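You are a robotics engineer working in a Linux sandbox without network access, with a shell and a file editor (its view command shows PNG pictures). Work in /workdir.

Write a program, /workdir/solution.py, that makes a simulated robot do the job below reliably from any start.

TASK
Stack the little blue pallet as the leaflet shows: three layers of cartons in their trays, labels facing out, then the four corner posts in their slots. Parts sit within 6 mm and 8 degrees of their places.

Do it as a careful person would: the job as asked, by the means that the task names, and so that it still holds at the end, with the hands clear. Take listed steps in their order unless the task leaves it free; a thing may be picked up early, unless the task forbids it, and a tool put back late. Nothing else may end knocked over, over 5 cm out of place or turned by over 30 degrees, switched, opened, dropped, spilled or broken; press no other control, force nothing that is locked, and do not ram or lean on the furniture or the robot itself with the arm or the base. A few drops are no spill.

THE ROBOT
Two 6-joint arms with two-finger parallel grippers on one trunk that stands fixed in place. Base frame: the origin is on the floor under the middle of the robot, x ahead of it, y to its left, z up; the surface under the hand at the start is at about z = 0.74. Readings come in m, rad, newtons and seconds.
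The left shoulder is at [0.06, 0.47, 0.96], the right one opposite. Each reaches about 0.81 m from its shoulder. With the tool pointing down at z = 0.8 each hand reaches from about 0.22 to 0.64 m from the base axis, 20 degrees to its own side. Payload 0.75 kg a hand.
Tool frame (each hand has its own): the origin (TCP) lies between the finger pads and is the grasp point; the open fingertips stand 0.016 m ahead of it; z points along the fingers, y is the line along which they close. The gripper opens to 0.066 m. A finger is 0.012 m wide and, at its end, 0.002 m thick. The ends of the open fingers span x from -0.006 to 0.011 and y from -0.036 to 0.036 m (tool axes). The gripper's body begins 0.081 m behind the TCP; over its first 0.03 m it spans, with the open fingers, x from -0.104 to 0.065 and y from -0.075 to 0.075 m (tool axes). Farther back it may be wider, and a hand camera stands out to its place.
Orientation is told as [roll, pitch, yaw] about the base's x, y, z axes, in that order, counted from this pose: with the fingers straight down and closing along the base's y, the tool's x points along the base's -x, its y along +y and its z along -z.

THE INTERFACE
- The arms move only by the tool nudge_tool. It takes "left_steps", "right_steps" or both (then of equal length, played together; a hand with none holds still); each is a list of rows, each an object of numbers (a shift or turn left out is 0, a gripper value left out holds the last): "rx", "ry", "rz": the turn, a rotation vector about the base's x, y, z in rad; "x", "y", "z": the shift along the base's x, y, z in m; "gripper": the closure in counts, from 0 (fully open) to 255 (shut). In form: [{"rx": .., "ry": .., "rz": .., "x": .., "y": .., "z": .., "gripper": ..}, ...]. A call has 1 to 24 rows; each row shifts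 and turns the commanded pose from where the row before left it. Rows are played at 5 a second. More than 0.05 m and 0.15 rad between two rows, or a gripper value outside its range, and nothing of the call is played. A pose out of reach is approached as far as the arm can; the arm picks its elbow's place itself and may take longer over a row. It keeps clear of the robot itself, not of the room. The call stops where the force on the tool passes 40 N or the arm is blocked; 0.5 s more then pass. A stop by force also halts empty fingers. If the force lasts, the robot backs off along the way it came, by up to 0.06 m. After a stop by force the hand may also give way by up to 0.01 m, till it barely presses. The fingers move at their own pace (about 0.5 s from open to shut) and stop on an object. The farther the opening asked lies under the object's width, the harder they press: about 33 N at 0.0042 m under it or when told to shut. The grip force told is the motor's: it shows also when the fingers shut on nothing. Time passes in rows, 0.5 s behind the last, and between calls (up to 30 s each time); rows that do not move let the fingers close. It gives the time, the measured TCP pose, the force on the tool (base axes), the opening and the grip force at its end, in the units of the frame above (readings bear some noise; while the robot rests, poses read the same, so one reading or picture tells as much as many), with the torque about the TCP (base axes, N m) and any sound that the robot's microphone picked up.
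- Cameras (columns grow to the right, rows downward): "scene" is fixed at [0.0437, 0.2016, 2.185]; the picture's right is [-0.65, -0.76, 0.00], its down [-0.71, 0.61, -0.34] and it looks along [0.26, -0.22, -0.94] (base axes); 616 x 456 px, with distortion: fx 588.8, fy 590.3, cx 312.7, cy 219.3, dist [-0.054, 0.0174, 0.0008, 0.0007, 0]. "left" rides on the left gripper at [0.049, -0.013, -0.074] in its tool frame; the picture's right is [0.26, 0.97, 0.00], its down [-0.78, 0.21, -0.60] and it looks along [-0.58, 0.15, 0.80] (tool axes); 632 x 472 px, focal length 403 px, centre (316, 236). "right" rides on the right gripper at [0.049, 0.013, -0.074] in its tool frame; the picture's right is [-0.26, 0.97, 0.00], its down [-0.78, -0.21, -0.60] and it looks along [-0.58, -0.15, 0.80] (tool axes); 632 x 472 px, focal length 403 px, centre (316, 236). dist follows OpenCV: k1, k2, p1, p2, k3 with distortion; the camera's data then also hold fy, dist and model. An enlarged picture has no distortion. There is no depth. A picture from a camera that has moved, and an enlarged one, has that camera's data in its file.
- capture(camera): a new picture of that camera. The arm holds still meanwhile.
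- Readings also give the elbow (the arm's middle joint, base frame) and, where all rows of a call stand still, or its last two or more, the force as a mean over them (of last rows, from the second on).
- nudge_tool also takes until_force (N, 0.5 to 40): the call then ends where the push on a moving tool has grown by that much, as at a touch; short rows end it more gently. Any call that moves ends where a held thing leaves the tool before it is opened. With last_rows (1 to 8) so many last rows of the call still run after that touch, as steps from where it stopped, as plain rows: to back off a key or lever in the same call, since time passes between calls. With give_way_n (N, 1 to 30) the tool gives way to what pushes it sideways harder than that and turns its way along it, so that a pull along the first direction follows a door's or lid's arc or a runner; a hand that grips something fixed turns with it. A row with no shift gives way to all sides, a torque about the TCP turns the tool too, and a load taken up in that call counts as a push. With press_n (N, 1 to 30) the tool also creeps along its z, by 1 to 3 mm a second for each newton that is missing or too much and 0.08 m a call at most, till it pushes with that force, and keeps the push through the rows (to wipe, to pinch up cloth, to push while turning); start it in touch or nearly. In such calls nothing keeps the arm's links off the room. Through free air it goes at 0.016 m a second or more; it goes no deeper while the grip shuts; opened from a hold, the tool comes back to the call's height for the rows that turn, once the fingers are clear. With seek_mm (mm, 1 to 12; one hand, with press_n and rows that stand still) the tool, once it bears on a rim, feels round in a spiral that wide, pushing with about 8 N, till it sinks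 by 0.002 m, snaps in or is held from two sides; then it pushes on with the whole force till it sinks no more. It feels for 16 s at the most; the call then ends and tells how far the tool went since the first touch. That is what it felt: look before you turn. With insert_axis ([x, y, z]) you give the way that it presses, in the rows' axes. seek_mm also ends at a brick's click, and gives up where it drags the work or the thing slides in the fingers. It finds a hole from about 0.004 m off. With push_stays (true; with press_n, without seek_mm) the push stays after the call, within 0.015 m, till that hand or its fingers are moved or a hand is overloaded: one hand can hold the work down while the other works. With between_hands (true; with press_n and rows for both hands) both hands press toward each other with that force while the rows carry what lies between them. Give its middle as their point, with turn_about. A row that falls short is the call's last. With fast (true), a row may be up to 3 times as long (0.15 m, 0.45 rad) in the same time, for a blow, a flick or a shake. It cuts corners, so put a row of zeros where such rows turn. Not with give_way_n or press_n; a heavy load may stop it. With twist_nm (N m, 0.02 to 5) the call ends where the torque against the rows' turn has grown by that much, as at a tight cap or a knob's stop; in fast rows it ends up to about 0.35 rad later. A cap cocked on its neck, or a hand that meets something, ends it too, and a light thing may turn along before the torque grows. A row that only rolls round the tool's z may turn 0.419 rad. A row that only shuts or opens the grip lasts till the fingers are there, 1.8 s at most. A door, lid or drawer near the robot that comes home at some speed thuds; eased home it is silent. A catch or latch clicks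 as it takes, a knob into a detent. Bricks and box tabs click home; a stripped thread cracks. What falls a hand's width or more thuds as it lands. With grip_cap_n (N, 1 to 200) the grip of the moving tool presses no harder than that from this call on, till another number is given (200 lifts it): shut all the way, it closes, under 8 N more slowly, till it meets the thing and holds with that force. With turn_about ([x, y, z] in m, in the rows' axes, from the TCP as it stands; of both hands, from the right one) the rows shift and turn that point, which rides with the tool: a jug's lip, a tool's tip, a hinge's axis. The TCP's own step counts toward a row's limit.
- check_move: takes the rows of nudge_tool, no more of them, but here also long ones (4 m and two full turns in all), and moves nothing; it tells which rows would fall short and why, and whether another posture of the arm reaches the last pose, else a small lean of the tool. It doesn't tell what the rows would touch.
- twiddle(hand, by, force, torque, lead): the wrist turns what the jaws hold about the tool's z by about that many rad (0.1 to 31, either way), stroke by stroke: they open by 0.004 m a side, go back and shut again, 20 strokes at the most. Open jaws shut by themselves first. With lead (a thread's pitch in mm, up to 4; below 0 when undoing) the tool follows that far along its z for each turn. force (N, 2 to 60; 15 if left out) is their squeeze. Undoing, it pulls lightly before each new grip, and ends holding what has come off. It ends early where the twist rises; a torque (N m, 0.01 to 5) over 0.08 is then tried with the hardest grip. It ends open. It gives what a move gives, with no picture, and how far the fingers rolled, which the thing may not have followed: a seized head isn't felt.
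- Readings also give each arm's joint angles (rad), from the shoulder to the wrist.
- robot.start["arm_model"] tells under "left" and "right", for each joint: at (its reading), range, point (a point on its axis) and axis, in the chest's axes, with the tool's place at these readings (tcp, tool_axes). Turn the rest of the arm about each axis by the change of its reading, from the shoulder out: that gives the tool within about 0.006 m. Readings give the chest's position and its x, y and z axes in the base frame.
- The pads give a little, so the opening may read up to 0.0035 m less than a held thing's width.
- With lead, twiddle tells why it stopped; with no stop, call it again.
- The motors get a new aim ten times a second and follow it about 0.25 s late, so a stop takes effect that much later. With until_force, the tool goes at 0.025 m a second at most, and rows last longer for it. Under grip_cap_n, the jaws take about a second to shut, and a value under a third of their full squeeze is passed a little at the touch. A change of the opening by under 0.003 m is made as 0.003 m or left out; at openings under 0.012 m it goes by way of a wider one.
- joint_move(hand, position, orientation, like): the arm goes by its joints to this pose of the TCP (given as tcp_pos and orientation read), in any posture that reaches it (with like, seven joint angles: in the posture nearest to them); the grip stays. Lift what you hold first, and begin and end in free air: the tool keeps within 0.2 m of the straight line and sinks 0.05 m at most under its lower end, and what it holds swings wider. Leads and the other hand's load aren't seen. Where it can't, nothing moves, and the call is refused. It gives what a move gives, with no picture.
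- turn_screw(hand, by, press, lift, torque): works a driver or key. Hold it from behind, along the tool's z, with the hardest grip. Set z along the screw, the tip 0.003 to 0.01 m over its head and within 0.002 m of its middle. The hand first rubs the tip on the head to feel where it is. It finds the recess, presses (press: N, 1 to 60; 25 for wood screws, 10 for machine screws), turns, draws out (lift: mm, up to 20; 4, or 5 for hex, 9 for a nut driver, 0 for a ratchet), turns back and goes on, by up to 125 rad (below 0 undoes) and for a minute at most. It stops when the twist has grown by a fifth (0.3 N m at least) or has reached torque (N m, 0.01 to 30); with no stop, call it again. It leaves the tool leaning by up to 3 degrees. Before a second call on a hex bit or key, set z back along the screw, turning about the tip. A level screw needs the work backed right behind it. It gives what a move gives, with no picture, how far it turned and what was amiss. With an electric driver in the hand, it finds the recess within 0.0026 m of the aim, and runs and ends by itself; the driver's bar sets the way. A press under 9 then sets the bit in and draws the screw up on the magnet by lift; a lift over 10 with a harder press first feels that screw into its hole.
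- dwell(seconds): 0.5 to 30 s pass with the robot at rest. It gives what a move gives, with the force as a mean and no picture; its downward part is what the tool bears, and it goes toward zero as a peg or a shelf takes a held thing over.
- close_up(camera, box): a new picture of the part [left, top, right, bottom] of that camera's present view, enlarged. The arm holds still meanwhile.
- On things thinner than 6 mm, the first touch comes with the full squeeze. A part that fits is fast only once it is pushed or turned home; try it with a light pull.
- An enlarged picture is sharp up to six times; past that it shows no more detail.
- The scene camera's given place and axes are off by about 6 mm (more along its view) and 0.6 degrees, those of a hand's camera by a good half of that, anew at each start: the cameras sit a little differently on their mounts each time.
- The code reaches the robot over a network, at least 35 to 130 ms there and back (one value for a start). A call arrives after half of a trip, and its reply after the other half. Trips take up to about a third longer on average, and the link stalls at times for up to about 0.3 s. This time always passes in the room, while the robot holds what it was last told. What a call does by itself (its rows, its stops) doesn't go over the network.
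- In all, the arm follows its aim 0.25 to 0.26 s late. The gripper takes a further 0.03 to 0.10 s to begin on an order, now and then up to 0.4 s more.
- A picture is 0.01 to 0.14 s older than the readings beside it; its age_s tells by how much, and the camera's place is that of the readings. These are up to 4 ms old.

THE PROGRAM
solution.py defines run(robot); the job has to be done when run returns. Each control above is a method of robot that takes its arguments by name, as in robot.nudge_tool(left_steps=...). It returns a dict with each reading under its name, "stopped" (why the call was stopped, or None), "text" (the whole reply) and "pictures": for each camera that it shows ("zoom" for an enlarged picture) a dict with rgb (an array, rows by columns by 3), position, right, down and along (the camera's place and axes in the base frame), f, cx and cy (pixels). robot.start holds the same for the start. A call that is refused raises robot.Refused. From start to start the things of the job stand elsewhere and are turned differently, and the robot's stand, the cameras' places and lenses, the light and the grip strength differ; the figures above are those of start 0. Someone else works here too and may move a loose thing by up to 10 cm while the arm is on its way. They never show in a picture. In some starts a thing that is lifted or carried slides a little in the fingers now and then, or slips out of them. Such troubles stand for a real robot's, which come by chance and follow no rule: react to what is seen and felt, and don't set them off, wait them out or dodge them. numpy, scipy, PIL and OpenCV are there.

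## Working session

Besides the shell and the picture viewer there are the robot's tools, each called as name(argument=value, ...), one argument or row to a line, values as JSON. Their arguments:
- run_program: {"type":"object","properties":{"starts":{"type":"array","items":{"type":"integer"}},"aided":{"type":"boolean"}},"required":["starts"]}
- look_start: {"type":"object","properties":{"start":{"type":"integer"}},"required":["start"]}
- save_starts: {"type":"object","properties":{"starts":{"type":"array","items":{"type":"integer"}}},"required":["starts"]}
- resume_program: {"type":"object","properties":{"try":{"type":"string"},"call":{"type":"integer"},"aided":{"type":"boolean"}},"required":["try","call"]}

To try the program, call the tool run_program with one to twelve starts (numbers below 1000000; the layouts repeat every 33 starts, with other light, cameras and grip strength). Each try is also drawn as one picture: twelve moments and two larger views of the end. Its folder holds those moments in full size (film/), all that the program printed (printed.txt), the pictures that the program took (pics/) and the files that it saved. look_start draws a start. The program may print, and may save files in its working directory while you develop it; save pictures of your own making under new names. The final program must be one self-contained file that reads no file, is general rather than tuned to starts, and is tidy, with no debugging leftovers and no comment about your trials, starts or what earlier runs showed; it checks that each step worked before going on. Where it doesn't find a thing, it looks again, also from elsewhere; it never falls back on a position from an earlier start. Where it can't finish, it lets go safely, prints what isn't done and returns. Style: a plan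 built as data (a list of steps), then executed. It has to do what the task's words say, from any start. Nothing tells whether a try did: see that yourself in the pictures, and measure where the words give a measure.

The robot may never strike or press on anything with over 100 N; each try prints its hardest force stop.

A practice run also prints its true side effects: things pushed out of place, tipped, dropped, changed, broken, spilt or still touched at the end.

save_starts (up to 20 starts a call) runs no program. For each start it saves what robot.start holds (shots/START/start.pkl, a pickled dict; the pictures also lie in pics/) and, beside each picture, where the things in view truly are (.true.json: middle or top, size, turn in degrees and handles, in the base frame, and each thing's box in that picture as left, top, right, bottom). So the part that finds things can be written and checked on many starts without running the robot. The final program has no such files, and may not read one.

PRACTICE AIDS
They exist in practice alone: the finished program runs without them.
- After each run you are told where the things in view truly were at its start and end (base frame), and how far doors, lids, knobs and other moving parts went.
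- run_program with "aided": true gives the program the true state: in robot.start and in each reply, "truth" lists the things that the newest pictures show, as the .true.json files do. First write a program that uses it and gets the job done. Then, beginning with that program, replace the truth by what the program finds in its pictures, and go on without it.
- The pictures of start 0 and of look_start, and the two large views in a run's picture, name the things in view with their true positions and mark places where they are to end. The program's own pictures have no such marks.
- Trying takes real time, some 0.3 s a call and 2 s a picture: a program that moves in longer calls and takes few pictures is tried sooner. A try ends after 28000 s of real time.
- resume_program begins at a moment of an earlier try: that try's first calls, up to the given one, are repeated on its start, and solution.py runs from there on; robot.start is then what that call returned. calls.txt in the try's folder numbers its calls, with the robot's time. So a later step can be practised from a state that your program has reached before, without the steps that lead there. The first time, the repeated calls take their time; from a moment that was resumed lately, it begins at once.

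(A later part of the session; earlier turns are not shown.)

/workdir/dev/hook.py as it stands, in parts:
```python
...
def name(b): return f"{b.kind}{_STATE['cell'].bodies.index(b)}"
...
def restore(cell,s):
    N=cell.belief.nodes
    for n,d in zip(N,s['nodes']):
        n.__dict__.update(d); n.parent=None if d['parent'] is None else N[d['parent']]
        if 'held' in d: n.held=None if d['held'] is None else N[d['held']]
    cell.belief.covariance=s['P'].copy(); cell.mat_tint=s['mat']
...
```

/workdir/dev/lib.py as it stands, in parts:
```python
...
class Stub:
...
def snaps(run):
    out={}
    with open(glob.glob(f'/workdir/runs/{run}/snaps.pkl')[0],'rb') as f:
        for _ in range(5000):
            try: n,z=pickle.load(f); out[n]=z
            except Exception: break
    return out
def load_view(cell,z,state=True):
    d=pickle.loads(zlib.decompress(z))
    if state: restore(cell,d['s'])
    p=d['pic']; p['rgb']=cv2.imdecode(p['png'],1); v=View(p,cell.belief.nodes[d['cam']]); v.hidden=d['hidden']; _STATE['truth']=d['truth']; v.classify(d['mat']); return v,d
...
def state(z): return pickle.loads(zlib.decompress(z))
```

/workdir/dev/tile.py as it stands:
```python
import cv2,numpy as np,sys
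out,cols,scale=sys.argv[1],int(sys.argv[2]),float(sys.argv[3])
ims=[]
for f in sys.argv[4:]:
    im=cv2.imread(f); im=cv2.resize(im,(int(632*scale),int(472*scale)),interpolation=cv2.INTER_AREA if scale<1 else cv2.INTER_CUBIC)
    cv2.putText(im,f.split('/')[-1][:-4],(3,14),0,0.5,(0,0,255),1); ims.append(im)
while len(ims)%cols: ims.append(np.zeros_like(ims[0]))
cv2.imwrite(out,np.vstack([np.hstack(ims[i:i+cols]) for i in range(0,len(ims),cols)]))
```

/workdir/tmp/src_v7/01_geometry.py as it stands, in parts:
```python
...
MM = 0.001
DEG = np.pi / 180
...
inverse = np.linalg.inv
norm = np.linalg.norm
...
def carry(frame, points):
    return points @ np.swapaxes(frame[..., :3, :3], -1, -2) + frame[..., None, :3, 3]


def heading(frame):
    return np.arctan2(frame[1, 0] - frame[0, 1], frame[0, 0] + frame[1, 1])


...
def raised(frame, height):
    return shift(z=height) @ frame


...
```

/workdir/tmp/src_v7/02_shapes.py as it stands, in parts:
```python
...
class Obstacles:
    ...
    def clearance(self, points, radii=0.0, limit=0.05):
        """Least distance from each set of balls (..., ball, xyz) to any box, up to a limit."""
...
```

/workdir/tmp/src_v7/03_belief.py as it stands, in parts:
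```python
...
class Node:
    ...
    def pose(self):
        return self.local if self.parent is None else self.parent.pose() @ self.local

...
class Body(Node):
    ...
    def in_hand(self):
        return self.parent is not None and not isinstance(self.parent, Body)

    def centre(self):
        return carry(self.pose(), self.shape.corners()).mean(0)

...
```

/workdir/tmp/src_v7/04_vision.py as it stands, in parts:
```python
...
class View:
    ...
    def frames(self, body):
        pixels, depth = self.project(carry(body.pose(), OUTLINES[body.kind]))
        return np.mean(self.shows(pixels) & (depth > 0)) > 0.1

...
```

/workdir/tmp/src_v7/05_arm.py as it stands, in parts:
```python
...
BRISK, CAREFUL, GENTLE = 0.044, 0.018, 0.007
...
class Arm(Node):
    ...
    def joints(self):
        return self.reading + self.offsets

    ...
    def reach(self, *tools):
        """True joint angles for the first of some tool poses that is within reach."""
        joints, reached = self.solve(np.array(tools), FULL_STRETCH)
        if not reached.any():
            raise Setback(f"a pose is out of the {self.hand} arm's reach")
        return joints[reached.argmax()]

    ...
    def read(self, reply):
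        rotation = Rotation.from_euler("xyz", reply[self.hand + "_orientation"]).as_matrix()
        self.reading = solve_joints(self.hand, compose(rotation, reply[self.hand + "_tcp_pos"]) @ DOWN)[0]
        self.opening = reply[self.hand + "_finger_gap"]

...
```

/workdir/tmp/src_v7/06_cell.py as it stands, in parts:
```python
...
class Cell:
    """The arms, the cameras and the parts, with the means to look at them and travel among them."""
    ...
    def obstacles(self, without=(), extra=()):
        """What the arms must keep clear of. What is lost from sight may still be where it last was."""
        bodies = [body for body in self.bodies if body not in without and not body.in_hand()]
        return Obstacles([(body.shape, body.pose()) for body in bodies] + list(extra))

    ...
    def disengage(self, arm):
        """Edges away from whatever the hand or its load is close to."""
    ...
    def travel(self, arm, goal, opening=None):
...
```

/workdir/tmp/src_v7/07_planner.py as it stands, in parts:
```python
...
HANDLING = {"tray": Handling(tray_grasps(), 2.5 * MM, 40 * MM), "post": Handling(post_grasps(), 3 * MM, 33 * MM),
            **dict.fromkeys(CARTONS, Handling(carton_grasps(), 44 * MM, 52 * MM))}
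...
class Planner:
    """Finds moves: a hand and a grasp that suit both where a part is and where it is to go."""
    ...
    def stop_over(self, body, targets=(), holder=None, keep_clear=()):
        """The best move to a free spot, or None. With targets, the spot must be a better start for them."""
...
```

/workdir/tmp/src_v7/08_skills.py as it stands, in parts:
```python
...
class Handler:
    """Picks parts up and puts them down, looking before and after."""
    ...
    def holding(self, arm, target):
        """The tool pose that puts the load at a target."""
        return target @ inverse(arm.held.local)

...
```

```bash
cd /workdir && awk '$1>=704 && $1<=905' runs/026_start1688/log.txt | grep -E 'tray4|tray3 |sink|VIEW|PICK|gap|pallet' | cut -c1-130 | head -120
```

```text
 704.1 c396 VIEW 115 cam left
 704.1 c396     tray4     ok sh 1.00 su 1.00 L 132 chi  0.0 [0.19 0.01 0.01 0.   0.   0.15]
 704.1 c396   released tray4 [ 0.1  -0.18  0.    0.    0.    0.2 ]
 704.1 c397 VIEW 116 cam scene
 704.1 c397     pallet0   ok sh 0.78 su 0.56 L 834 chi  0.6 [-0.04  0.19  0.02 -0.03  0.   -0.01]
 704.1 c397     tray3     NO sh 0.30 su 0.19 L 676 chi  0.2 [ 0.12  0.03 -0.04 -0.    0.   -0.  ]
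 704.1 c397     tray4     ok sh 0.74 su 0.73 L 665 chi  0.7 [-0.35 -0.26 -0.03  0.02 -0.02 -0.16]
 704.1 c397 PICK right tray4 [0.53 0.02] tilt 24 
 714.8 c400 VIEW 117 cam right
 714.8 c400     tray4     ok sh 1.00 su 1.00 L 199 chi  6.2 [-1.33 -0.44 -0.36 -0.12  0.08  0.18]
 721.1 c404   gap 1.9
 726.1 c406 VIEW 118 cam right
 726.1 c406     tray4     ok sh 0.63 su 0.64 L  50 chi  0.1 [ 0.17 -0.12  0.17 -0.01  0.08  0.1 ]
 730.4 c409 VIEW 119 cam right
 730.4 c409     tray4     ok sh 0.91 su 0.88 L  50 chi  0.1 [-0.01  0.15 -0.13  0.15 -0.03 -0.13]
 732.4 c410     sink 0.4 [0.32 0.53]
 735.2 c412     sink 0.0 [ 0.43 -0.36]
 738.3 c415 VIEW 120 cam right
 738.3 c415     tray4     ok sh 1.00 su 1.00 L 145 chi  6.0 [-0.03 -4.07  0.04  0.03 -0.01 -0.37]
 738.3 c415     pallet0   NO sh 0.21 su 0.05 L 100 chi  0.0 [ 0.01 -0.03  0.   -0.   -0.    0.01]
 738.3 c415   released tray4 [ -3.45  -0.35   0.    -0.04   0.2  -90.43]
 742.5 c417 VIEW 121 cam right
 742.5 c417     pallet0   ok sh 0.83 su 0.37 L 516 chi  1.0 [ 0.15  0.27  0.26  0.07 -0.09 -0.07]
 742.5 c417     tray4     ok sh 0.67 su 0.47 L 645 chi  0.6 [ 0.72  0.06 -0.23  0.12  0.06 -0.02]
 742.5 c417     tray3     NO sh 0.51 su 0.35 L 633 chi  0.8 [ 0.34 -0.09 -0.16 -0.07  0.05  0.02]
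 742.5 c417     tray3     NO sh 0.50 su 0.34 L 629 chi  0.8 [ 0.35 -0.05 -0.16 -0.07  0.05  0.06]
 742.5 c417   stack tray4[ 1.1 -3.4 -0.3]
 742.5 c418 VIEW 122 cam scene
 742.5 c418     pallet0   ok sh 0.68 su 0.53 L 551 chi  0.6 [ 0.1   0.25  0.01 -0.03  0.01  0.03]
 742.5 c418     tray4     ok sh 0.78 su 0.75 L 831 chi  0.1 [ 0.1   0.02 -0.02 -0.03  0.   -0.01]
 742.5 c418     tray3     NO sh 0.16 su 0.11 L 338 chi  0.1 [ 0.01 -0.   -0.   -0.    0.    0.15]
 742.5 c418 PICK right tray4 [ 0.36 -0.07] tilt 0 
 750.2 c421 VIEW 123 cam right
 750.2 c421     tray4     ok sh 0.75 su 0.37 L 312 chi  0.5 [-0.25  0.   -0.23 -0.06  0.08 -0.  ]
 750.2 c421     pallet0   NO sh 0.42 su 0.18 L  61 chi  0.4 [ 0.    0.22  0.   -0.01 -0.    0.01]
 750.2 c421     tray3     NO sh 0.43 su 0.22 L 141 chi  0.9 [-0.09 -0.35 -0.01  0.01  0.   -0.12]
 755.5 c424   gap 1.9
 757.6 c426 VIEW 124 cam right
 757.6 c426     tray4     ok sh 0.94 su 0.88 L  50 chi  1.5 [-0.29  0.68 -0.27  0.06 -0.06 -0.25]
 762.1 c429 VIEW 125 cam right
 762.1 c429     tray4     ok sh 1.00 su 1.00 L  50 chi  0.2 [ 0.12  0.01  0.35 -0.33  0.01  0.11]
 762.1 c429     pallet0   NO sh 0.31 su 0.19 L  55 chi  0.4 [ 0.    0.28 -0.05 -0.    0.    0.  ]
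 762.1 c429     pallet0   NO sh 0.26 su 0.18 L  55 chi  0.1 [ 0.    0.1  -0.   -0.01  0.   -0.  ]
 764.3 c430     sink 4.7 [2.1  0.49]
 765.9 c431     sink 5.0 [ 3.01 -0.55]
 767.5 c432     sink 5.2 [ 3.86 -1.19]
 770.5 c435 VIEW 126 cam right
 770.5 c435     tray4     ok sh 0.87 su 0.80 L 314 chi  1.0 [-0.03 -1.59 -0.05  0.09 -0.    0.34]
 770.5 c435     pallet0   NO sh 0.53 su 0.64 L  78 chi  0.7 [ 0.1   0.42 -0.    0.   -0.   -0.  ]
 770.5 c435     tray3     ok sh 0.94 su 0.90 L 203 chi  5.9 [-0.18 -0.69 -0.01 -0.01  0.01 -1.12]
 770.5 c435   released tray4 [ 3.72 -2.78 -0.05 -0.12  0.12  0.25]
 773.1 c437 VIEW 127 cam right
 773.1 c437     pallet0   ok sh 0.62 su 0.27 L 335 chi  1.2 [ 0.12  0.04  0.34 -0.04  0.02  0.16]
 773.1 c437     tray4     ok sh 0.90 su 0.50 L 795 chi  0.8 [ 0.08 -0.24 -0.21  0.05 -0.01  0.12]
 773.1 c437     tray3     NO sh 0.43 su 0.09 L 342 chi  1.4 [ 0.43 -0.23  0.07 -0.02  0.05  0.11]
 773.1 c437     tray3     NO sh 0.48 su 0.09 L 339 chi  1.7 [ 0.53 -0.18  0.07 -0.03  0.05  0.13]
 773.1 c437   stack tray4[ 3.8 -2.8  0.3]
 773.1 c438 VIEW 128 cam scene
 773.1 c438     pallet0   ok sh 0.92 su 0.84 L 352 chi  0.3 [ 0.05  0.15  0.01 -0.02  0.01  0.04]
 773.1 c438     tray4     ok sh 0.55 su 0.36 L 225 chi  0.2 [ 0.07  0.09 -0.02 -0.03  0.01 -0.  ]
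 773.1 c438     tray3     NO sh 0.30 su 0.38 L 183 chi  0.1 [-0.   -0.1   0.    0.01 -0.    0.01]
 773.1 c438 PICK right tray4 [ 0.36 -0.07] tilt 0 
 776.3 c440 VIEW 129 cam right
 776.3 c440     tray4     ok sh 0.98 su 0.98 L 289 chi  0.1 [-0.06 -0.02  0.07 -0.02 -0.01 -0.02]
 776.3 c440     pallet0   NO sh 0.52 su 0.32 L  80 chi  0.5 [ 0.    0.22  0.01 -0.02  0.    0.02]
 776.3 c440     tray3     ok sh 0.89 su 0.84 L 201 chi  1.0 [-0.03 -0.06 -0.01 -0.01 -0.   -0.25]
 781.8 c443   gap 1.9
 783.8 c445 VIEW 130 cam right
 783.8 c445     tray4     NO sh 0.49 su 0.34 L  50 chi  0.0 [ 0.08  0.04  0.03 -0.04  0.02  0.07]
 788.3 c448 VIEW 131 cam right
 788.3 c448     tray4     ok sh 1.00 su 1.00 L  50 chi  7.9 [-1.02  1.41  0.22 -0.53 -0.21 -0.89]
 788.3 c448     pallet0   NO sh 0.00 su 0.03 L  55 chi  0.0 [-0.    0.08 -0.02 -0.    0.    0.  ]
 788.3 c448     pallet0   NO sh 0.00 su 0.03 L  55 chi  0.0 [ 0.    0.03  0.   -0.    0.    0.  ]
 790.5 c449     sink 1.9 [ 2.57 -1.72]
 792.1 c450     sink -1.5 [ 0.9  -0.35]
 794.9 c452     sink -1.2 [-1.02  1.1 ]
 797.8 c454     sink -0.2 [-0.62  0.91]
 800.3 c456     sink -0.4 [-0.7   0.42]
 803.4 c459 VIEW 132 cam right
 803.4 c459     tray4     ok sh 0.93 su 0.55 L 294 chi  0.3 [ 0.43 -0.26 -0.07  0.07  0.    0.64]
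 803.4 c459     pallet0   NO sh 0.54 su 0.53 L  83 chi  2.5 [-0.49  0.61 -0.15 -0.02  0.04  0.15]
 803.4 c459   released tray4 [-0.18  0.03  0.02 -0.17  0.09  0.6 ]
 805.9 c461 VIEW 133 cam right
 805.9 c461     pallet0   ok sh 0.57 su 0.23 L 359 chi  1.9 [-0.14  0.57  0.07  0.    0.    0.1 ]
 805.9 c461     tray4     ok sh 0.90 su 0.63 L 975 chi  7.6 [ 1.09 -0.9  -0.26  0.04  0.02  0.67]
 805.9 c461     tray3     NO sh 0.41 su 0.24 L 377 chi  4.2 [-0.09 -0.78 -0.06  0.03 -0.03  0.7 ]
 805.9 c461     tray3     NO sh 0.46 su 0.33 L 381 chi  4.0 [-0.02 -0.65 -0.06  0.03 -0.03  0.75]
 805.9 c461   stack tray4[ 1.1 -0.7  1.3]
 805.9 c462 VIEW 134 cam scene
 805.9 c462     pallet0   ok sh 0.81 su 0.59 L 390 chi  0.5 [ 0.02  0.2   0.   -0.03  0.    0.05]
 805.9 c462     tray4     ok sh 0.81 su 0.75 L 155 chi  0.2 [ 0.07  0.04 -0.   -0.02  0.02  0.06]
 805.9 c462     tray3     ok sh 0.75 su 0.65 L 112 chi  0.5 [-0.37 -0.21  0.    0.   -0.01  0.07]
 805.9 c462 PICK right tray4 [ 0.36 -0.07] tilt 0 
 813.3 c465 VIEW 135 cam right
 813.3 c465     tray4     ok sh 0.81 su 0.57 L 297 chi  0.7 [ 0.18  0.26 -0.05  0.03 -0.03  0.01]
 813.3 c465     pallet0   ok sh 0.94 su 0.80 L  87 chi  1.1 [-0.26 -0.23  0.08 -0.    0.    0.01]
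 813.3 c465     tray3     ok sh 0.84 su 0.64 L 234 chi  3.2 [ 0.15 -0.85 -0.02  0.03 -0.01  0.39]
 819.9 c469   gap 1.9
 827.0 c472 VIEW 136 cam right
 827.0 c472     tray4     ok sh 0.94 su 0.85 L  52 chi  0.0 [-0.14 -0.09 -0.09 -0.06 -0.04  0.13]
 831.4 c475 VIEW 137 cam right
 831.4 c475     tray4     NO sh 0.45 su 0.33 L  52 chi  0.0 [-0.04 -0.04 -0.02 -0.   -0.01  0.04]
 831.4 c475     pallet0   NO sh 0.34 su 0.19 L  58 chi  0.3 [-0.01  0.27 -0.05 -0.    0.01  0.  ]
 831.4 c475     tray3     NO sh 0.49 su 0.24 L  82 chi  0.0 [ 0.   -0.03  0.01 -0.   -0.    0.01]
 831.4 c475     pallet0   NO sh 0.24 su 0.17 L  58 chi  0.1 [ 0.    0.1   0.   -0.01  0.   -0.  ]
 831.4 c475     tray3     NO sh 0.48 su 0.24 L  79 chi  0.1 [-0.    0.08 -0.01 -0.    0.    0.01]
 833.8 c476     sink -0.1 [-1.19  0.47]
 836.6 c478     sink 1.1 [-1.82  0.48]
 839.4 c480     sink -0.2 [-1.51 -0.1 ]
 841.8 c482     sink -0.2 [-1.42  0.16]
 844.6 c484     sink 0.1 [-1.35  0.33]
 847.4 c486     sink -0.3 [-1.13  0.31]
 850.4 c489 VIEW 138 cam right
 850.4 c489     tray4     ok sh 0.86 su 0.47 L 300 chi  0.1 [ 0.1  -0.12 -0.09  0.06  0.01  0.02]
 850.4 c489     pallet0   NO sh 0.28 su 0.12 L  75 chi  0.8 [-0.41  0.18 -0.13 -0.01  0.03  0.1 ]
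 850.4 c489     tray3     ok sh 1.00 su 1.00 L  41 chi  0.1 [-0.   -0.14  0.01 -0.    0.    0.04]
 850.4 c489   released tray4 [  -1.44    0.38    0.01    0.16    0.25 -179.93]
 853.0 c491 VIEW 139 cam right
 853.0 c491     pallet0   NO sh 0.49 su 0.17 L 362 chi  1.7 [ 0.41  0.43 -0.02 -0.    0.01  0.09]
 853.0 c491     tray4     ok sh 0.94 su 0.73 L 901 chi  1.9 [ 0.65 -0.05 -0.19  0.04  0.07  0.31]
```

```bash
cd /workdir && awk '$1>=1141 && $1<=1162' runs/026_start1757/log.txt | cut -c1-130 | head -70;  awk '$1>=1225 && $1<=1247' runs/026_start1723/log.txt | cut -c1-130 | head -70
```

```text
1141.7 c662 VIEW 187 cam right
1141.7 c662     pallet0   ok sh 1.00 su 1.00 L 128 chi  0.3 [-0.27 -0.01 -0.03  0.    0.01 -0.01]
1141.7 c662     brown15   ok sh 0.93 su 0.74 L 544 chi  0.4 [-0.09  0.04 -0.18 -0.01 -0.03 -0.03]
1141.7 c662     brown14   ok sh 0.77 su 0.59 L 404 chi  0.2 [ 0.1   0.03 -0.1  -0.01 -0.    0.01]
1141.7 c662     brown10   ok sh 0.97 su 0.83 L 507 chi  0.2 [ 0.05 -0.09 -0.09 -0.01 -0.    0.03]
1141.7 c662     brown12   ok sh 0.94 su 0.63 L 493 chi  1.1 [-0.09  0.26  0.04  0.07 -0.01  0.04]
1141.7 c662     tray4     ok sh 0.98 su 0.95 L 216 chi  0.1 [-0.1  -0.    0.02  0.   -0.    0.02]
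1141.7 c662     post19    ok sh 1.00 su 1.00 L 183 chi  0.0 [ 0.01  0.01 -0.03 -0.02 -0.02  0.02]
1141.7 c662   stack tray4[ 1.1 -0.5 -0.3] brown15[24.9 43.8  0.1] brown14[-40.8  22.5  -0.2] brown10[ 45.3 -22.2   0.1] brown12[-2
1141.7 c662 STEP post 4
1141.7 c663 VIEW 188 cam scene
1141.7 c663     post21    ok sh 0.92 su 0.79 L 422 chi  0.1 [ 0.08 -0.05  0.    0.02  0.04 -0.  ]
1141.7 c663     leaflet1  ok sh 1.00 su 1.00 L 1294 chi  0.0 [-0.    0.01  0.01  0.01  0.   -0.02]
1141.7 c663     rack2     ok sh 0.91 su 0.78 L 566 chi  0.0 [-0.03 -0.    0.   -0.   -0.01 -0.02]
1141.7 c663 PICK right post21 [ 0.54 -0.42] tilt 12 
1145.7 c665 VIEW 189 cam right
1145.7 c665     post21    ok sh 0.84 su 0.55 L 201 chi  1.1 [ 0.13 -0.18 -0.01  0.19 -0.01 -0.12]
1145.7 c665     rack2     ok sh 0.88 su 0.64 L 231 chi  0.3 [ 0.   -0.19  0.1  -0.   -0.03  0.03]
1154.0 c671   gap 2.0
1158.0 c673 VIEW 190 cam right
1158.0 c673     post21    ok sh 0.79 su 0.37 L 452 chi  0.3 [ 0.6  -0.04 -0.24 -0.06 -0.07  0.19]
1158.0 c673     pallet0   NO sh 0.52 su 0.52 L 170 chi  0.6 [ 0.22 -0.13  0.19 -0.03  0.    0.06]
1158.0 c673     brown10   ok sh 0.81 su 0.56 L 181 chi  0.2 [ 0.04 -0.   -0.04 -0.08 -0.01  0.01]
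1158.0 c673     brown12   ok sh 0.94 su 0.76 L 221 chi  0.9 [-0.1   0.11  0.2  -0.11  0.03 -0.02]
1158.0 c673     tray4     NO sh 0.45 su 0.41 L 178 chi  0.6 [ 0.01 -0.22  0.    0.03  0.   -0.01]
1158.0 c673     yellow7   ok sh 0.64 su 0.65 L  46 chi  6.5 [ 0.16  1.54 -0.    0.06  0.01  0.1 ]
1158.0 c673     tray5     NO sh 0.40 su 0.14 L 283 chi  2.5 [ 0.31  0.28  0.06 -0.    0.    0.09]
1158.0 c673     tray3     NO sh 0.39 su 0.03 L 249 chi  0.4 [-0.02  0.18 -0.02  0.01  0.01  0.  ]
1158.0 c673     post20    NO sh 0.00 su 0.02 L  44 chi  0.0 [-0.01 -0.08 -0.01 -0.01  0.    0.02]
1158.0 c673     pallet0   NO sh 0.50 su 0.52 L 170 chi  0.7 [ 0.22 -0.02  0.12 -0.02  0.01  0.06]
1158.0 c673     tray4     NO sh 0.51 su 0.47 L 178 chi  0.4 [ 0.01 -0.17 -0.    0.03  0.   -0.01]
1158.0 c673     post20    NO sh 0.00 su 0.02 L  44 chi  0.0 [-0.01 -0.08 -0.01 -0.01  0.    0.02]
1158.0 c673     tray5     NO sh 0.40 su 0.14 L 283 chi  2.5 [ 0.31  0.28  0.06 -0.    0.    0.09]
1158.0 c673     tray3     NO sh 0.39 su 0.03 L 249 chi  0.4 [-0.02  0.18 -0.02  0.01  0.01  0.  ]
1158.0 c673 SETBACK the post cannot be lined up with its slot
1160.7 c674 SETDOWN [ 0.53 -0.23]
1225.4 c732 VIEW 207 cam right
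1225.4 c732     post21    ok sh 1.00 su 1.00 L 205 chi  4.0 [-2.99 -0.46  0.77 -0.41  0.1   0.72]
1225.4 c732     rack2     ok sh 1.00 su 1.00 L 168 chi  0.9 [-1.39  0.4   0.27 -0.07 -0.08  0.02]
1225.4 c732     leaflet1  NO sh 0.50 su 0.50 L 331 chi  1.2 [ 0.49 -0.42 -0.09  0.09  0.09 -0.02]
1225.4 c732   released post21 [ 0.33  0.36  0.79 -0.38  0.07  0.69]
1225.4 c733 VIEW 208 cam scene
1225.4 c733     pallet0   ok sh 0.91 su 0.85 L 482 chi  0.3 [ 0.09  0.07  0.   -0.01  0.02  0.06]
1225.4 c733     brown11   ok sh 0.85 su 0.74 L 580 chi  0.0 [ 0.   -0.02 -0.   -0.02  0.03  0.  ]
1225.4 c733     brown16   ok sh 0.95 su 0.85 L 544 chi  0.1 [-0.05 -0.   -0.01  0.02 -0.    0.04]
1225.4 c733     brown12   ok sh 0.91 su 0.85 L 536 chi  0.1 [ 0.05 -0.    0.01  0.05  0.03  0.02]
1225.4 c733     brown15   ok sh 0.97 su 0.90 L 501 chi  0.6 [ 0.17 -0.06  0.   -0.    0.04  0.02]
1225.4 c733     tray5     ok sh 0.70 su 0.47 L 491 chi  0.6 [ 0.19  0.08 -0.03 -0.02  0.    0.03]
1225.4 c733     post19    ok sh 0.78 su 0.53 L 507 chi  0.3 [-0.06  0.06 -0.04 -0.07  0.02 -0.01]
1225.4 c733     post20    ok sh 1.00 su 1.00 L 676 chi  0.3 [ 0.03  0.06  0.08 -0.07  0.04 -0.02]
1225.4 c733     tray3     NO sh 0.40 su 0.45 L 360 chi  0.1 [ 0.04  0.09 -0.01 -0.01 -0.    0.  ]
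1225.4 c733     tray4     ok sh 0.97 su 0.92 L 485 chi  0.4 [-0.06  0.14 -0.01 -0.03  0.    0.01]
1225.4 c733     leaflet1  ok sh 1.00 su 1.00 L 1503 chi  0.0 [-0.02 -0.02  0.02 -0.01 -0.01 -0.02]
1225.4 c733     post21    ok sh 1.00 su 1.00 L 497 chi  0.4 [-0.15  0.16  0.23  0.14  0.14 -0.07]
1225.4 c733     rack2     ok sh 1.00 su 1.00 L 600 chi  0.0 [ 0.04 -0.1   0.02  0.01 -0.01 -0.05]
1225.4 c733 PICK right post21 [ 0.54 -0.56] tilt 12 
1232.9 c736 VIEW 209 cam right
1232.9 c736     post21    ok sh 0.99 su 0.95 L 595 chi  1.1 [ 0.36  0.6   0.52  0.26 -0.18  0.09]
1240.3 c741   gap 1.7
1244.3 c743 VIEW 210 cam right
1244.3 c743     post21    ok sh 0.85 su 0.45 L 324 chi  2.5 [ 3.85 -0.72 -0.16 -0.14 -1.43  0.03]
1244.3 c743     pallet0   ok sh 0.65 su 0.64 L 270 chi  2.2 [ 0.39 -0.59 -0.11 -0.04  0.01  0.02]
1244.3 c743     brown11   ok sh 0.76 su 0.39 L 108 chi  5.0 [-0.34 -0.28  0.56  0.13  0.19  0.02]
1244.3 c743     brown12   NO sh 0.63 su 0.07 L 154 chi  3.1 [-0.38  0.28 -0.3  -0.09 -0.07  0.11]
1244.3 c743     tray5     NO sh 0.28 su 0.09 L 201 chi  1.1 [-0.04  0.23 -0.01 -0.02 -0.01  0.18]
1244.3 c743     yellow6   NO sh 0.00 su 0.02 L  69 chi  0.0 [ 0.  0.  0.  0. -0.  0.]
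1244.3 c743     tray3     NO sh 0.35 su 0.04 L 264 chi  0.4 [ 0.16  0.01 -0.03 -0.    0.02 -0.  ]
1244.3 c743     brown17   NO sh 0.49 su 0.33 L  75 chi  0.9 [ 0.08 -0.48 -0.01 -0.    0.01 -0.24]
1244.3 c743     tray4     NO sh 0.75 su 0.06 L 277 chi  0.0 [ 0.02 -0.   -0.01  0.    0.02  0.03]
1244.3 c743     post19    ok sh 0.56 su 0.27 L 122 chi  0.2 [ 0.09  0.02  0.03  0.   -0.05  0.11]
1244.3 c743     brown12   NO sh 0.63 su 0.07 L 154 chi  3.1 [-0.38  0.27 -0.31 -0.09 -0.07  0.11]
1244.3 c743     tray5     NO sh 0.28 su 0.12 L 200 chi  1.1 [-0.05  0.23 -0.   -0.02 -0.02  0.19]
1244.3 c743     yellow6   NO sh 0.00 su 0.02 L  69 chi  0.0 [ 0.  0.  0.  0. -0.  0.]
1244.3 c743     tray3     NO sh 0.35 su 0.04 L 264 chi  0.4 [ 0.15  0.01 -0.03 -0.    0.02 -0.  ]
1244.3 c743     brown17   NO sh 0.49 su 0.33 L  75 chi  0.9 [ 0.08 -0.46 -0.01 -0.    0.01 -0.24]
1244.3 c743     tray4     NO sh 0.71 su 0.06 L 294 chi  0.0 [ 0.01 -0.   -0.01  0.    0.02  0.03]
1244.3 c743 SETBACK the post cannot be lined up with its slot
1246.9 c744 SETDOWN [ 0.48 -0.28]
```

```bash
cd /workdir && cat > tmp/route.py <<'EOF'
exec(open('/workdir/dev/lib.py').read())
import re
run=sys.argv[1]; S=snaps(run); cell=Cell(Stub(int(run.split('start')[1]))); _STATE['cell']=cell
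v,d=load_view(cell,S[int(sys.argv[2])]); arm=cell.arms['right']; P=Planner(cell); H=Handler(cell,P)
def follow(w,pace=BRISK,opening=None,free=True):
    w=np.reshape(w,(-1,6)); pts=np.vstack([arm.joints(),w]); ob=cell.obstacles()
    for a,b in zip(pts,pts[1:]):
        J=np.linspace(a,b,12); print(' seg',np.round(cell.clearance(arm,J,ob)/MM,0)); T=arm.frames(J)[-1]@arm.held.local
        print('   foot',np.round(carry(inverse(cell.pallet.pose()),T[::3,:3,3])/MM).tolist(),'turn',np.round((b-a)/DEG))
    arm.reading=w[-1]-arm.offsets
arm.follow=follow
print('disengage'); cell.disengage(arm)
m=P.stop_over(arm.held,holder=arm); print(m.target[:2,3],heading(m.target)/DEG)
cell.travel(arm,arm.reach(H.holding(arm,raised(m.target,HANDLING['post'].hover))))
EOF
python tmp/route.py 026_start1757 190; python tmp/route.py 026_start1723 210; sed -n '/^ *67[3-6] /p' runs/026_start1757/calls.txt | cut -c1-1500
```

```text
disengage
 seg [6. 6. 6. 6. 6. 6. 6. 6. 6. 5. 5. 5.]
   foot [[82.0, -79.0, 46.0], [82.0, -80.0, 46.0], [81.0, -80.0, 46.0], [80.0, -81.0, 46.0]] turn [-0. -0.  1.  0. -0. -0.]
 seg [5. 5. 4. 4. 4. 4. 3. 3. 3. 2. 2. 2.]
   foot [[80.0, -82.0, 46.0], [79.0, -83.0, 46.0], [78.0, -84.0, 46.0], [77.0, -85.0, 46.0]] turn [-1. -0.  1.  0. -1. -0.]
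 seg [ 2.  2.  1.  1.  1.  0.  0. -0. -1. -1. -1. -1.]
   foot [[77.0, -86.0, 46.0], [76.0, -87.0, 46.0], [75.0, -88.0, 46.0], [74.0, -89.0, 46.0]] turn [-1. -0.  1.  0. -0. -0.]
 seg [-1. -1. -1. -1. -1. -0. -0.  0.  1.  1.  1.  2.]
   foot [[74.0, -90.0, 46.0], [73.0, -91.0, 46.0], [72.0, -92.0, 46.0], [71.0, -93.0, 46.0]] turn [-1. -0.  1.  0. -0. -0.]
 seg [2. 2. 3. 3. 3. 4. 4. 4. 5. 5. 6. 6.]
   foot [[70.0, -94.0, 46.0], [70.0, -95.0, 46.0], [69.0, -96.0, 46.0], [68.0, -97.0, 46.0]] turn [-1. -0.  1.  0. -0. -0.]
 seg [ 6.  6.  7.  7.  7.  8.  8.  8.  9.  9.  9. 10.]
   foot [[67.0, -98.0, 46.0], [66.0, -99.0, 46.0], [65.0, -100.0, 46.0], [65.0, -102.0, 46.0]] turn [-1. -0.  1.  0. -0. -0.]
 seg [10. 10. 10. 11. 11. 12. 12. 12. 13. 13. 13. 14.]
   foot [[64.0, -102.0, 46.0], [63.0, -103.0, 46.0], [62.0, -105.0, 46.0], [61.0, -106.0, 46.0]] turn [-1. -0.  0.  0. -0. -0.]
[ 0.53 -0.23] 119.99999999999999
 seg [14. 14. 14. 14. 14. 14. 14. 14. 14. 14. 14. 14.]
   foot [[61.0, -106.0, 46.0], [61.0, -106.0, 46.0], [61.0, -106.0, 46.0], [61.0, -106.0, 46.0]] turn [0. 0. 0. 0. 0. 0.]
 seg [14. 22. 31. 38. 47. 50. 50. 50. 50. 50. 50. 50.]
   foot [[61.0, -106.0, 46.0], [24.0, -135.0, 55.0], [-26.0, -161.0, 67.0], [-85.0, -170.0, 77.0]] turn [-30. -17.  24.  21.  -0. 204.]
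 seg [50. 50. 50. 50. 50. 50. 50. 50. 47. 43. 38. 33.]
   foot [[-120.0, -165.0, 86.0], [-118.0, -168.0, 72.0], [-116.0, -172.0, 58.0], [-115.0, -175.0, 44.0]] turn [ 0.  6.  0.  0. -5.  0.]
disengage
 seg [0. 1. 1. 1. 1. 1. 2. 2. 2. 2. 2. 2.]
   foot [[75.0, -89.0, 43.0], [76.0, -88.0, 43.0], [76.0, -88.0, 43.0], [77.0, -87.0, 43.0]] turn [ 0. -0.  0. -0. -0.  0.]
 seg [2. 3. 3. 3. 4. 4. 4. 5. 5. 5. 5. 6.]
   foot [[77.0, -86.0, 43.0], [78.0, -85.0, 43.0], [79.0, -84.0, 43.0], [80.0, -83.0, 43.0]] turn [ 1. -0.  0. -0. -0.  1.]
 seg [6. 6. 6. 6. 7. 7. 6. 6. 5. 5. 5. 4.]
   foot [[80.0, -82.0, 43.0], [81.0, -81.0, 43.0], [82.0, -80.0, 42.0], [83.0, -79.0, 42.0]] turn [ 1. -0.  0. -0. -0.  1.]
 seg [4. 4. 3. 3. 3. 2. 2. 2. 1. 1. 0. 0.]
   foot [[84.0, -78.0, 42.0], [84.0, -77.0, 42.0], [85.0, -76.0, 42.0], [86.0, -75.0, 42.0]] turn [ 1. -0.  0. -0. -0.  1.]
 seg [ 0. -0. -1. -1. -1. -1. -1. -1. -1. -1. -1. -1.]
   foot [[87.0, -74.0, 42.0], [88.0, -73.0, 42.0], [88.0, -72.0, 42.0], [89.0, -70.0, 42.0]] turn [ 1.  0. -0. -0. -0.  1.]
 seg [-1. -1. -1. -0. -0.  0. -0. -0. -0. -0. -0. -0.]
   foot [[90.0, -70.0, 42.0], [91.0, -68.0, 42.0], [92.0, -67.0, 42.0], [92.0, -66.0, 42.0]] turn [ 1.  0. -0. -0.  0.  1.]
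 seg [-0. -0. -0. -0.  0.  1.  1.  1.  1.  2.  2.  2.]
   foot [[93.0, -65.0, 42.0], [94.0, -64.0, 42.0], [95.0, -63.0, 42.0], [96.0, -62.0, 42.0]] turn [ 1.  0. -0. -0.  0.  1.]
[ 0.46 -0.28] 59.99999999999999
 seg [2. 2. 2. 2. 2. 2. 2. 2. 2. 3. 3. 3.]
   foot [[96.0, -61.0, 42.0], [96.0, -61.0, 43.0], [96.0, -60.0, 44.0], [96.0, -59.0, 44.0]] turn [ 0. -1.  1. -0. -0.  0.]
 seg [3. 3. 3. 4. 4. 4. 4. 4. 4. 4. 4. 4.]
   foot [[96.0, -59.0, 45.0], [96.0, -58.0, 46.0], [96.0, -57.0, 47.0], [95.0, -56.0, 48.0]] turn [ 0. -1.  2. -0. -1.  0.]
 seg [4. 4. 4. 4. 4. 4. 4. 4. 4. 4. 3. 3.]
   foot [[95.0, -55.0, 49.0], [95.0, -54.0, 50.0], [95.0, -53.0, 51.0], [95.0, -52.0, 52.0]] turn [ 0. -1.  2. -0. -0.  0.]
 seg [3. 3. 3. 3. 3. 3. 3. 3. 3. 3. 3. 3.]
   foot [[95.0, -51.0, 52.0], [95.0, -50.0, 53.0], [95.0, -49.0, 54.0], [94.0, -48.0, 55.0]] turn [ 0. -1.  1. -0. -0.  0.]
 seg [3. 3. 3. 2. 2. 2. 2. 2. 2. 2. 2. 2.]
   foot [[94.0, -48.0, 56.0], [94.0, -47.0, 57.0], [94.0, -46.0, 58.0], [94.0, -45.0, 59.0]] turn [ 0. -1.  1. -0. -0.  0.]
 seg [2. 2. 2. 2. 2. 2. 2. 2. 2. 2. 2. 2.]
   foot [[94.0, -44.0, 60.0], [94.0, -43.0, 61.0], [94.0, -42.0, 62.0], [93.0, -41.0, 63.0]] turn [ 0. -1.  1. -0. -0.  0.]
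 seg [2. 1. 1. 1. 1. 1. 1. 1. 1. 1. 1. 1.]
   foot [[93.0, -40.0, 63.0], [93.0, -39.0, 64.0], [93.0, -38.0, 65.0], [93.0, -37.0, 66.0]] turn [ 0. -1.  1. -0. -0.  0.]
 seg [ 1.  4.  8. 11. 17. 21. 31. 47. 50. 50. 50. 50.]
   foot [[93.0, -37.0, 67.0], [103.0, -43.0, 125.0], [108.0, -47.0, 184.0], [108.0, -48.0, 243.0]] turn [  0. -20.   0.   0.   0.   0.]
 seg [50. 50. 50. 43. 28. 26. 19. 26. 45. 50. 50. 33.]
   foot [[106.0, -46.0, 283.0], [34.0, -96.0, 205.0], [-47.0, -120.0, 134.0], [-131.0, -117.0, 70.0]] turn [ -30.   -1.   43.    3.   -6. -100.]
 seg [33. 33. 33. 33. 33. 33. 33. 33. 33. 33. 33. 33.]
   foot [[-184.0, -99.0, 34.0], [-184.0, -99.0, 34.0], [-184.0, -99.0, 34.0], [-184.0, -99.0, 34.0]] turn [0. 0. 0. 0. 0. 0.]
673 1158.1 s capture
674 1160.7 s nudge_tool
675 1165.0 s nudge_tool
676 1169.2 s nudge_tool
```

```bash
cd /workdir && cat > tmp/tr.py <<'EOF'
exec(open('/workdir/dev/lib.py').read())
run=sys.argv[1]; S=snaps(run); cell=Cell(Stub(int(run.split('start')[1]))); _STATE['cell']=cell
for n in eval(sys.argv[2]):
    d=state(S[n]); restore(cell,d['s']); tr=d['truth']; out=[]
    pal=[t for t in tr if 'pallet' in t['name']]
    for b in [cell.bodies[i] for i in eval(sys.argv[3])]:
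        t=min(tr,key=lambda t:norm(b.centre()-t['centre']))
        if norm(b.centre()-t['centre'])>.02: out.append(name(b)+' -'); continue
        out.append('%s%s true %s y%.1f t%.1f err %s'%(name(b),'H'*b.in_hand(),np.round(np.array(t['centre'])/MM,1),t['yaw'],t['tilt'],np.round((b.centre()-t['centre'])/MM,1)))
    print(n,' | '.join(out))
EOF
python tmp/tr.py 026_start1688 "range(116,142)" "(4,3)"; python dev/tile.py tmp/a.png 3 0.55 runs/026_start1688/v11{7,8,9}.jpg runs/026_start1688/v12{0,4,5}.jpg
```

```text
116 tray4 true [524.  23. 747.] y31.0 t0.0 err [ 5.9 -3.2  0. ] | tray3 true [354. -68. 820.] y-79.0 t0.0 err [ 4.7 -2.3 -0.3]
117 tray4 true [524.  23. 747.] y31.0 t0.0 err [ 5.6 -3.1 -0. ] | tray3 true [354. -68. 820.] y-79.0 t0.0 err [ 4.7 -2.3 -0.3]
118 tray4H true [419. -56. 962.] y-79.0 t1.0 err [ 5.4 -2.6  1.1] | tray3 true [354. -68. 820.] y-79.0 t0.0 err [ 4.9 -2.4 -0.2]
119 tray4H true [353. -68. 868.] y-79.0 t1.0 err [ 4.8 -3.1  1.3] | tray3 true [354. -68. 820.] y-79.0 t0.0 err [ 4.9 -2.4 -0.2]
120 tray4 true [357. -68. 863.] y-80.0 t0.0 err [ 0.6 -3.1 -0. ] | tray3 true [355. -68. 820.] y-79.0 t0.0 err [ 3.9 -2.4 -0.2]
121 tray4 true [357. -68. 863.] y-80.0 t0.0 err [ 4.5 -2.4 -0. ] | tray3 true [355. -68. 820.] y-79.0 t0.0 err [ 4.4 -2.3 -0.3]
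122 tray4 true [357. -68. 863.] y-80.0 t0.0 err [ 4.3 -1.7 -0.2] | tray3 true [355. -68. 820.] y-79.0 t0.0 err [ 4.4 -2.2 -0.3]
123 tray4 true [357. -68. 863.] y-80.0 t0.0 err [ 4.2 -1.5 -0.2] | tray3 true [355. -68. 820.] y-79.0 t0.0 err [ 4.3 -2.1 -0.3]
124 tray4H true [450. -57. 955.] y-79.0 t1.0 err [ 5.6 -3.   7. ] | tray3 true [355. -68. 820.] y-79.0 t0.0 err [ 3.7 -2.3 -0.3]
125 tray4H true [353. -68. 863.] y-78.0 t1.0 err [ 4.5 -2.6  5.1] | tray3 true [355. -68. 820.] y-79.0 t0.0 err [ 3.9 -2.3 -0.3]
126 tray4 true [356. -65. 863.] y-79.0 t0.0 err [ 2.6 -2.3 -0. ] | tray3 true [356. -67. 820.] y-79.0 t0.0 err [ 2.9 -3.3 -0.3]
127 tray4 true [356. -65. 863.] y-79.0 t0.0 err [ 4.2 -2.1 -0.1] | tray3 true [356. -67. 820.] y-79.0 t0.0 err [ 3.9 -3.3 -0.3]
128 tray4 true [356. -65. 863.] y-79.0 t0.0 err [ 4.3 -1.9 -0.1] | tray3 true [356. -67. 820.] y-79.0 t0.0 err [ 3.9 -3.1 -0.3]
129 tray4 true [356. -65. 863.] y-79.0 t0.0 err [ 4.1 -1.9 -0.2] | tray3 true [356. -67. 820.] y-79.0 t0.0 err [ 3.7 -3.  -0.3]
130 tray4H true [450. -56. 965.] y-79.0 t0.0 err [ 5.2 -2.6 -1. ] | tray3 true [356. -67. 820.] y-79.0 t0.0 err [ 3.7 -3.1 -0.3]
131 tray4H true [353. -69. 870.] y-79.0 t0.0 err [ 4.4 -2.7 -0.1] | tray3 true [356. -67. 820.] y-79.0 t0.0 err [ 4.  -2.2 -0.3]
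132 tray4 true [354. -68. 863.] y-78.0 t0.0 err [ 4.  -3.6  0. ] | tray3 true [356. -67. 820.] y-79.0 t0.0 err [ 4.  -2.2 -0.3]
133 tray4 true [354. -68. 863.] y-78.0 t0.0 err [ 4.3 -3.   0. ] | tray3 true [356. -67. 820.] y-79.0 t0.0 err [ 4.  -2.1 -0.3]
134 tray4 true [354. -68. 863.] y-78.0 t0.0 err [ 4.7 -1.8 -0.2] | tray3 true [356. -67. 820.] y-79.0 t0.0 err [ 4.  -1.9 -0.4]
135 tray4 true [354. -68. 863.] y-78.0 t0.0 err [ 4.6 -1.8 -0.2] | tray3 true [356. -67. 820.] y-79.0 t0.0 err [ 4.  -2.3 -0.4]
136 tray4H true [451. -57. 961.] y101.0 t0.0 err [ 4.7 -3.2  0.3] | tray3 true [356. -67. 820.] y-79.0 t0.0 err [ 4.8 -2.  -0.4]
137 tray4H true [355. -67. 870.] y101.0 t0.0 err [ 4.4 -2.9  0.6] | tray3 true [356. -67. 820.] y-79.0 t0.0 err [ 4.6 -1.7 -0.4]
138 tray4 true [354. -67. 863.] y101.0 t0.0 err [ 4.1 -2.7  0. ] | tray3 true [356. -67. 820.] y-79.0 t0.0 err [ 4.6 -1.7 -0.4]
139 tray4 true [354. -67. 863.] y101.0 t0.0 err [ 4.2 -2.4  0. ] | tray3 true [356. -67. 820.] y-79.0 t0.0 err [ 4.8 -1.9 -0.4]
140 tray4 true [354. -67. 863.] y101.0 t0.0 err [ 4.3 -1.8 -0.1] | tray3 true [356. -67. 820.] y-79.0 t0.0 err [ 4.8 -2.  -0.4]
141 tray4 true [354. -67. 863.] y101.0 t0.0 err [ 4.3 -1.8 -0. ] | tray3 true [356. -67. 820.] y-79.0 t0.0 err [ 5.  -2.  -0.4]
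```

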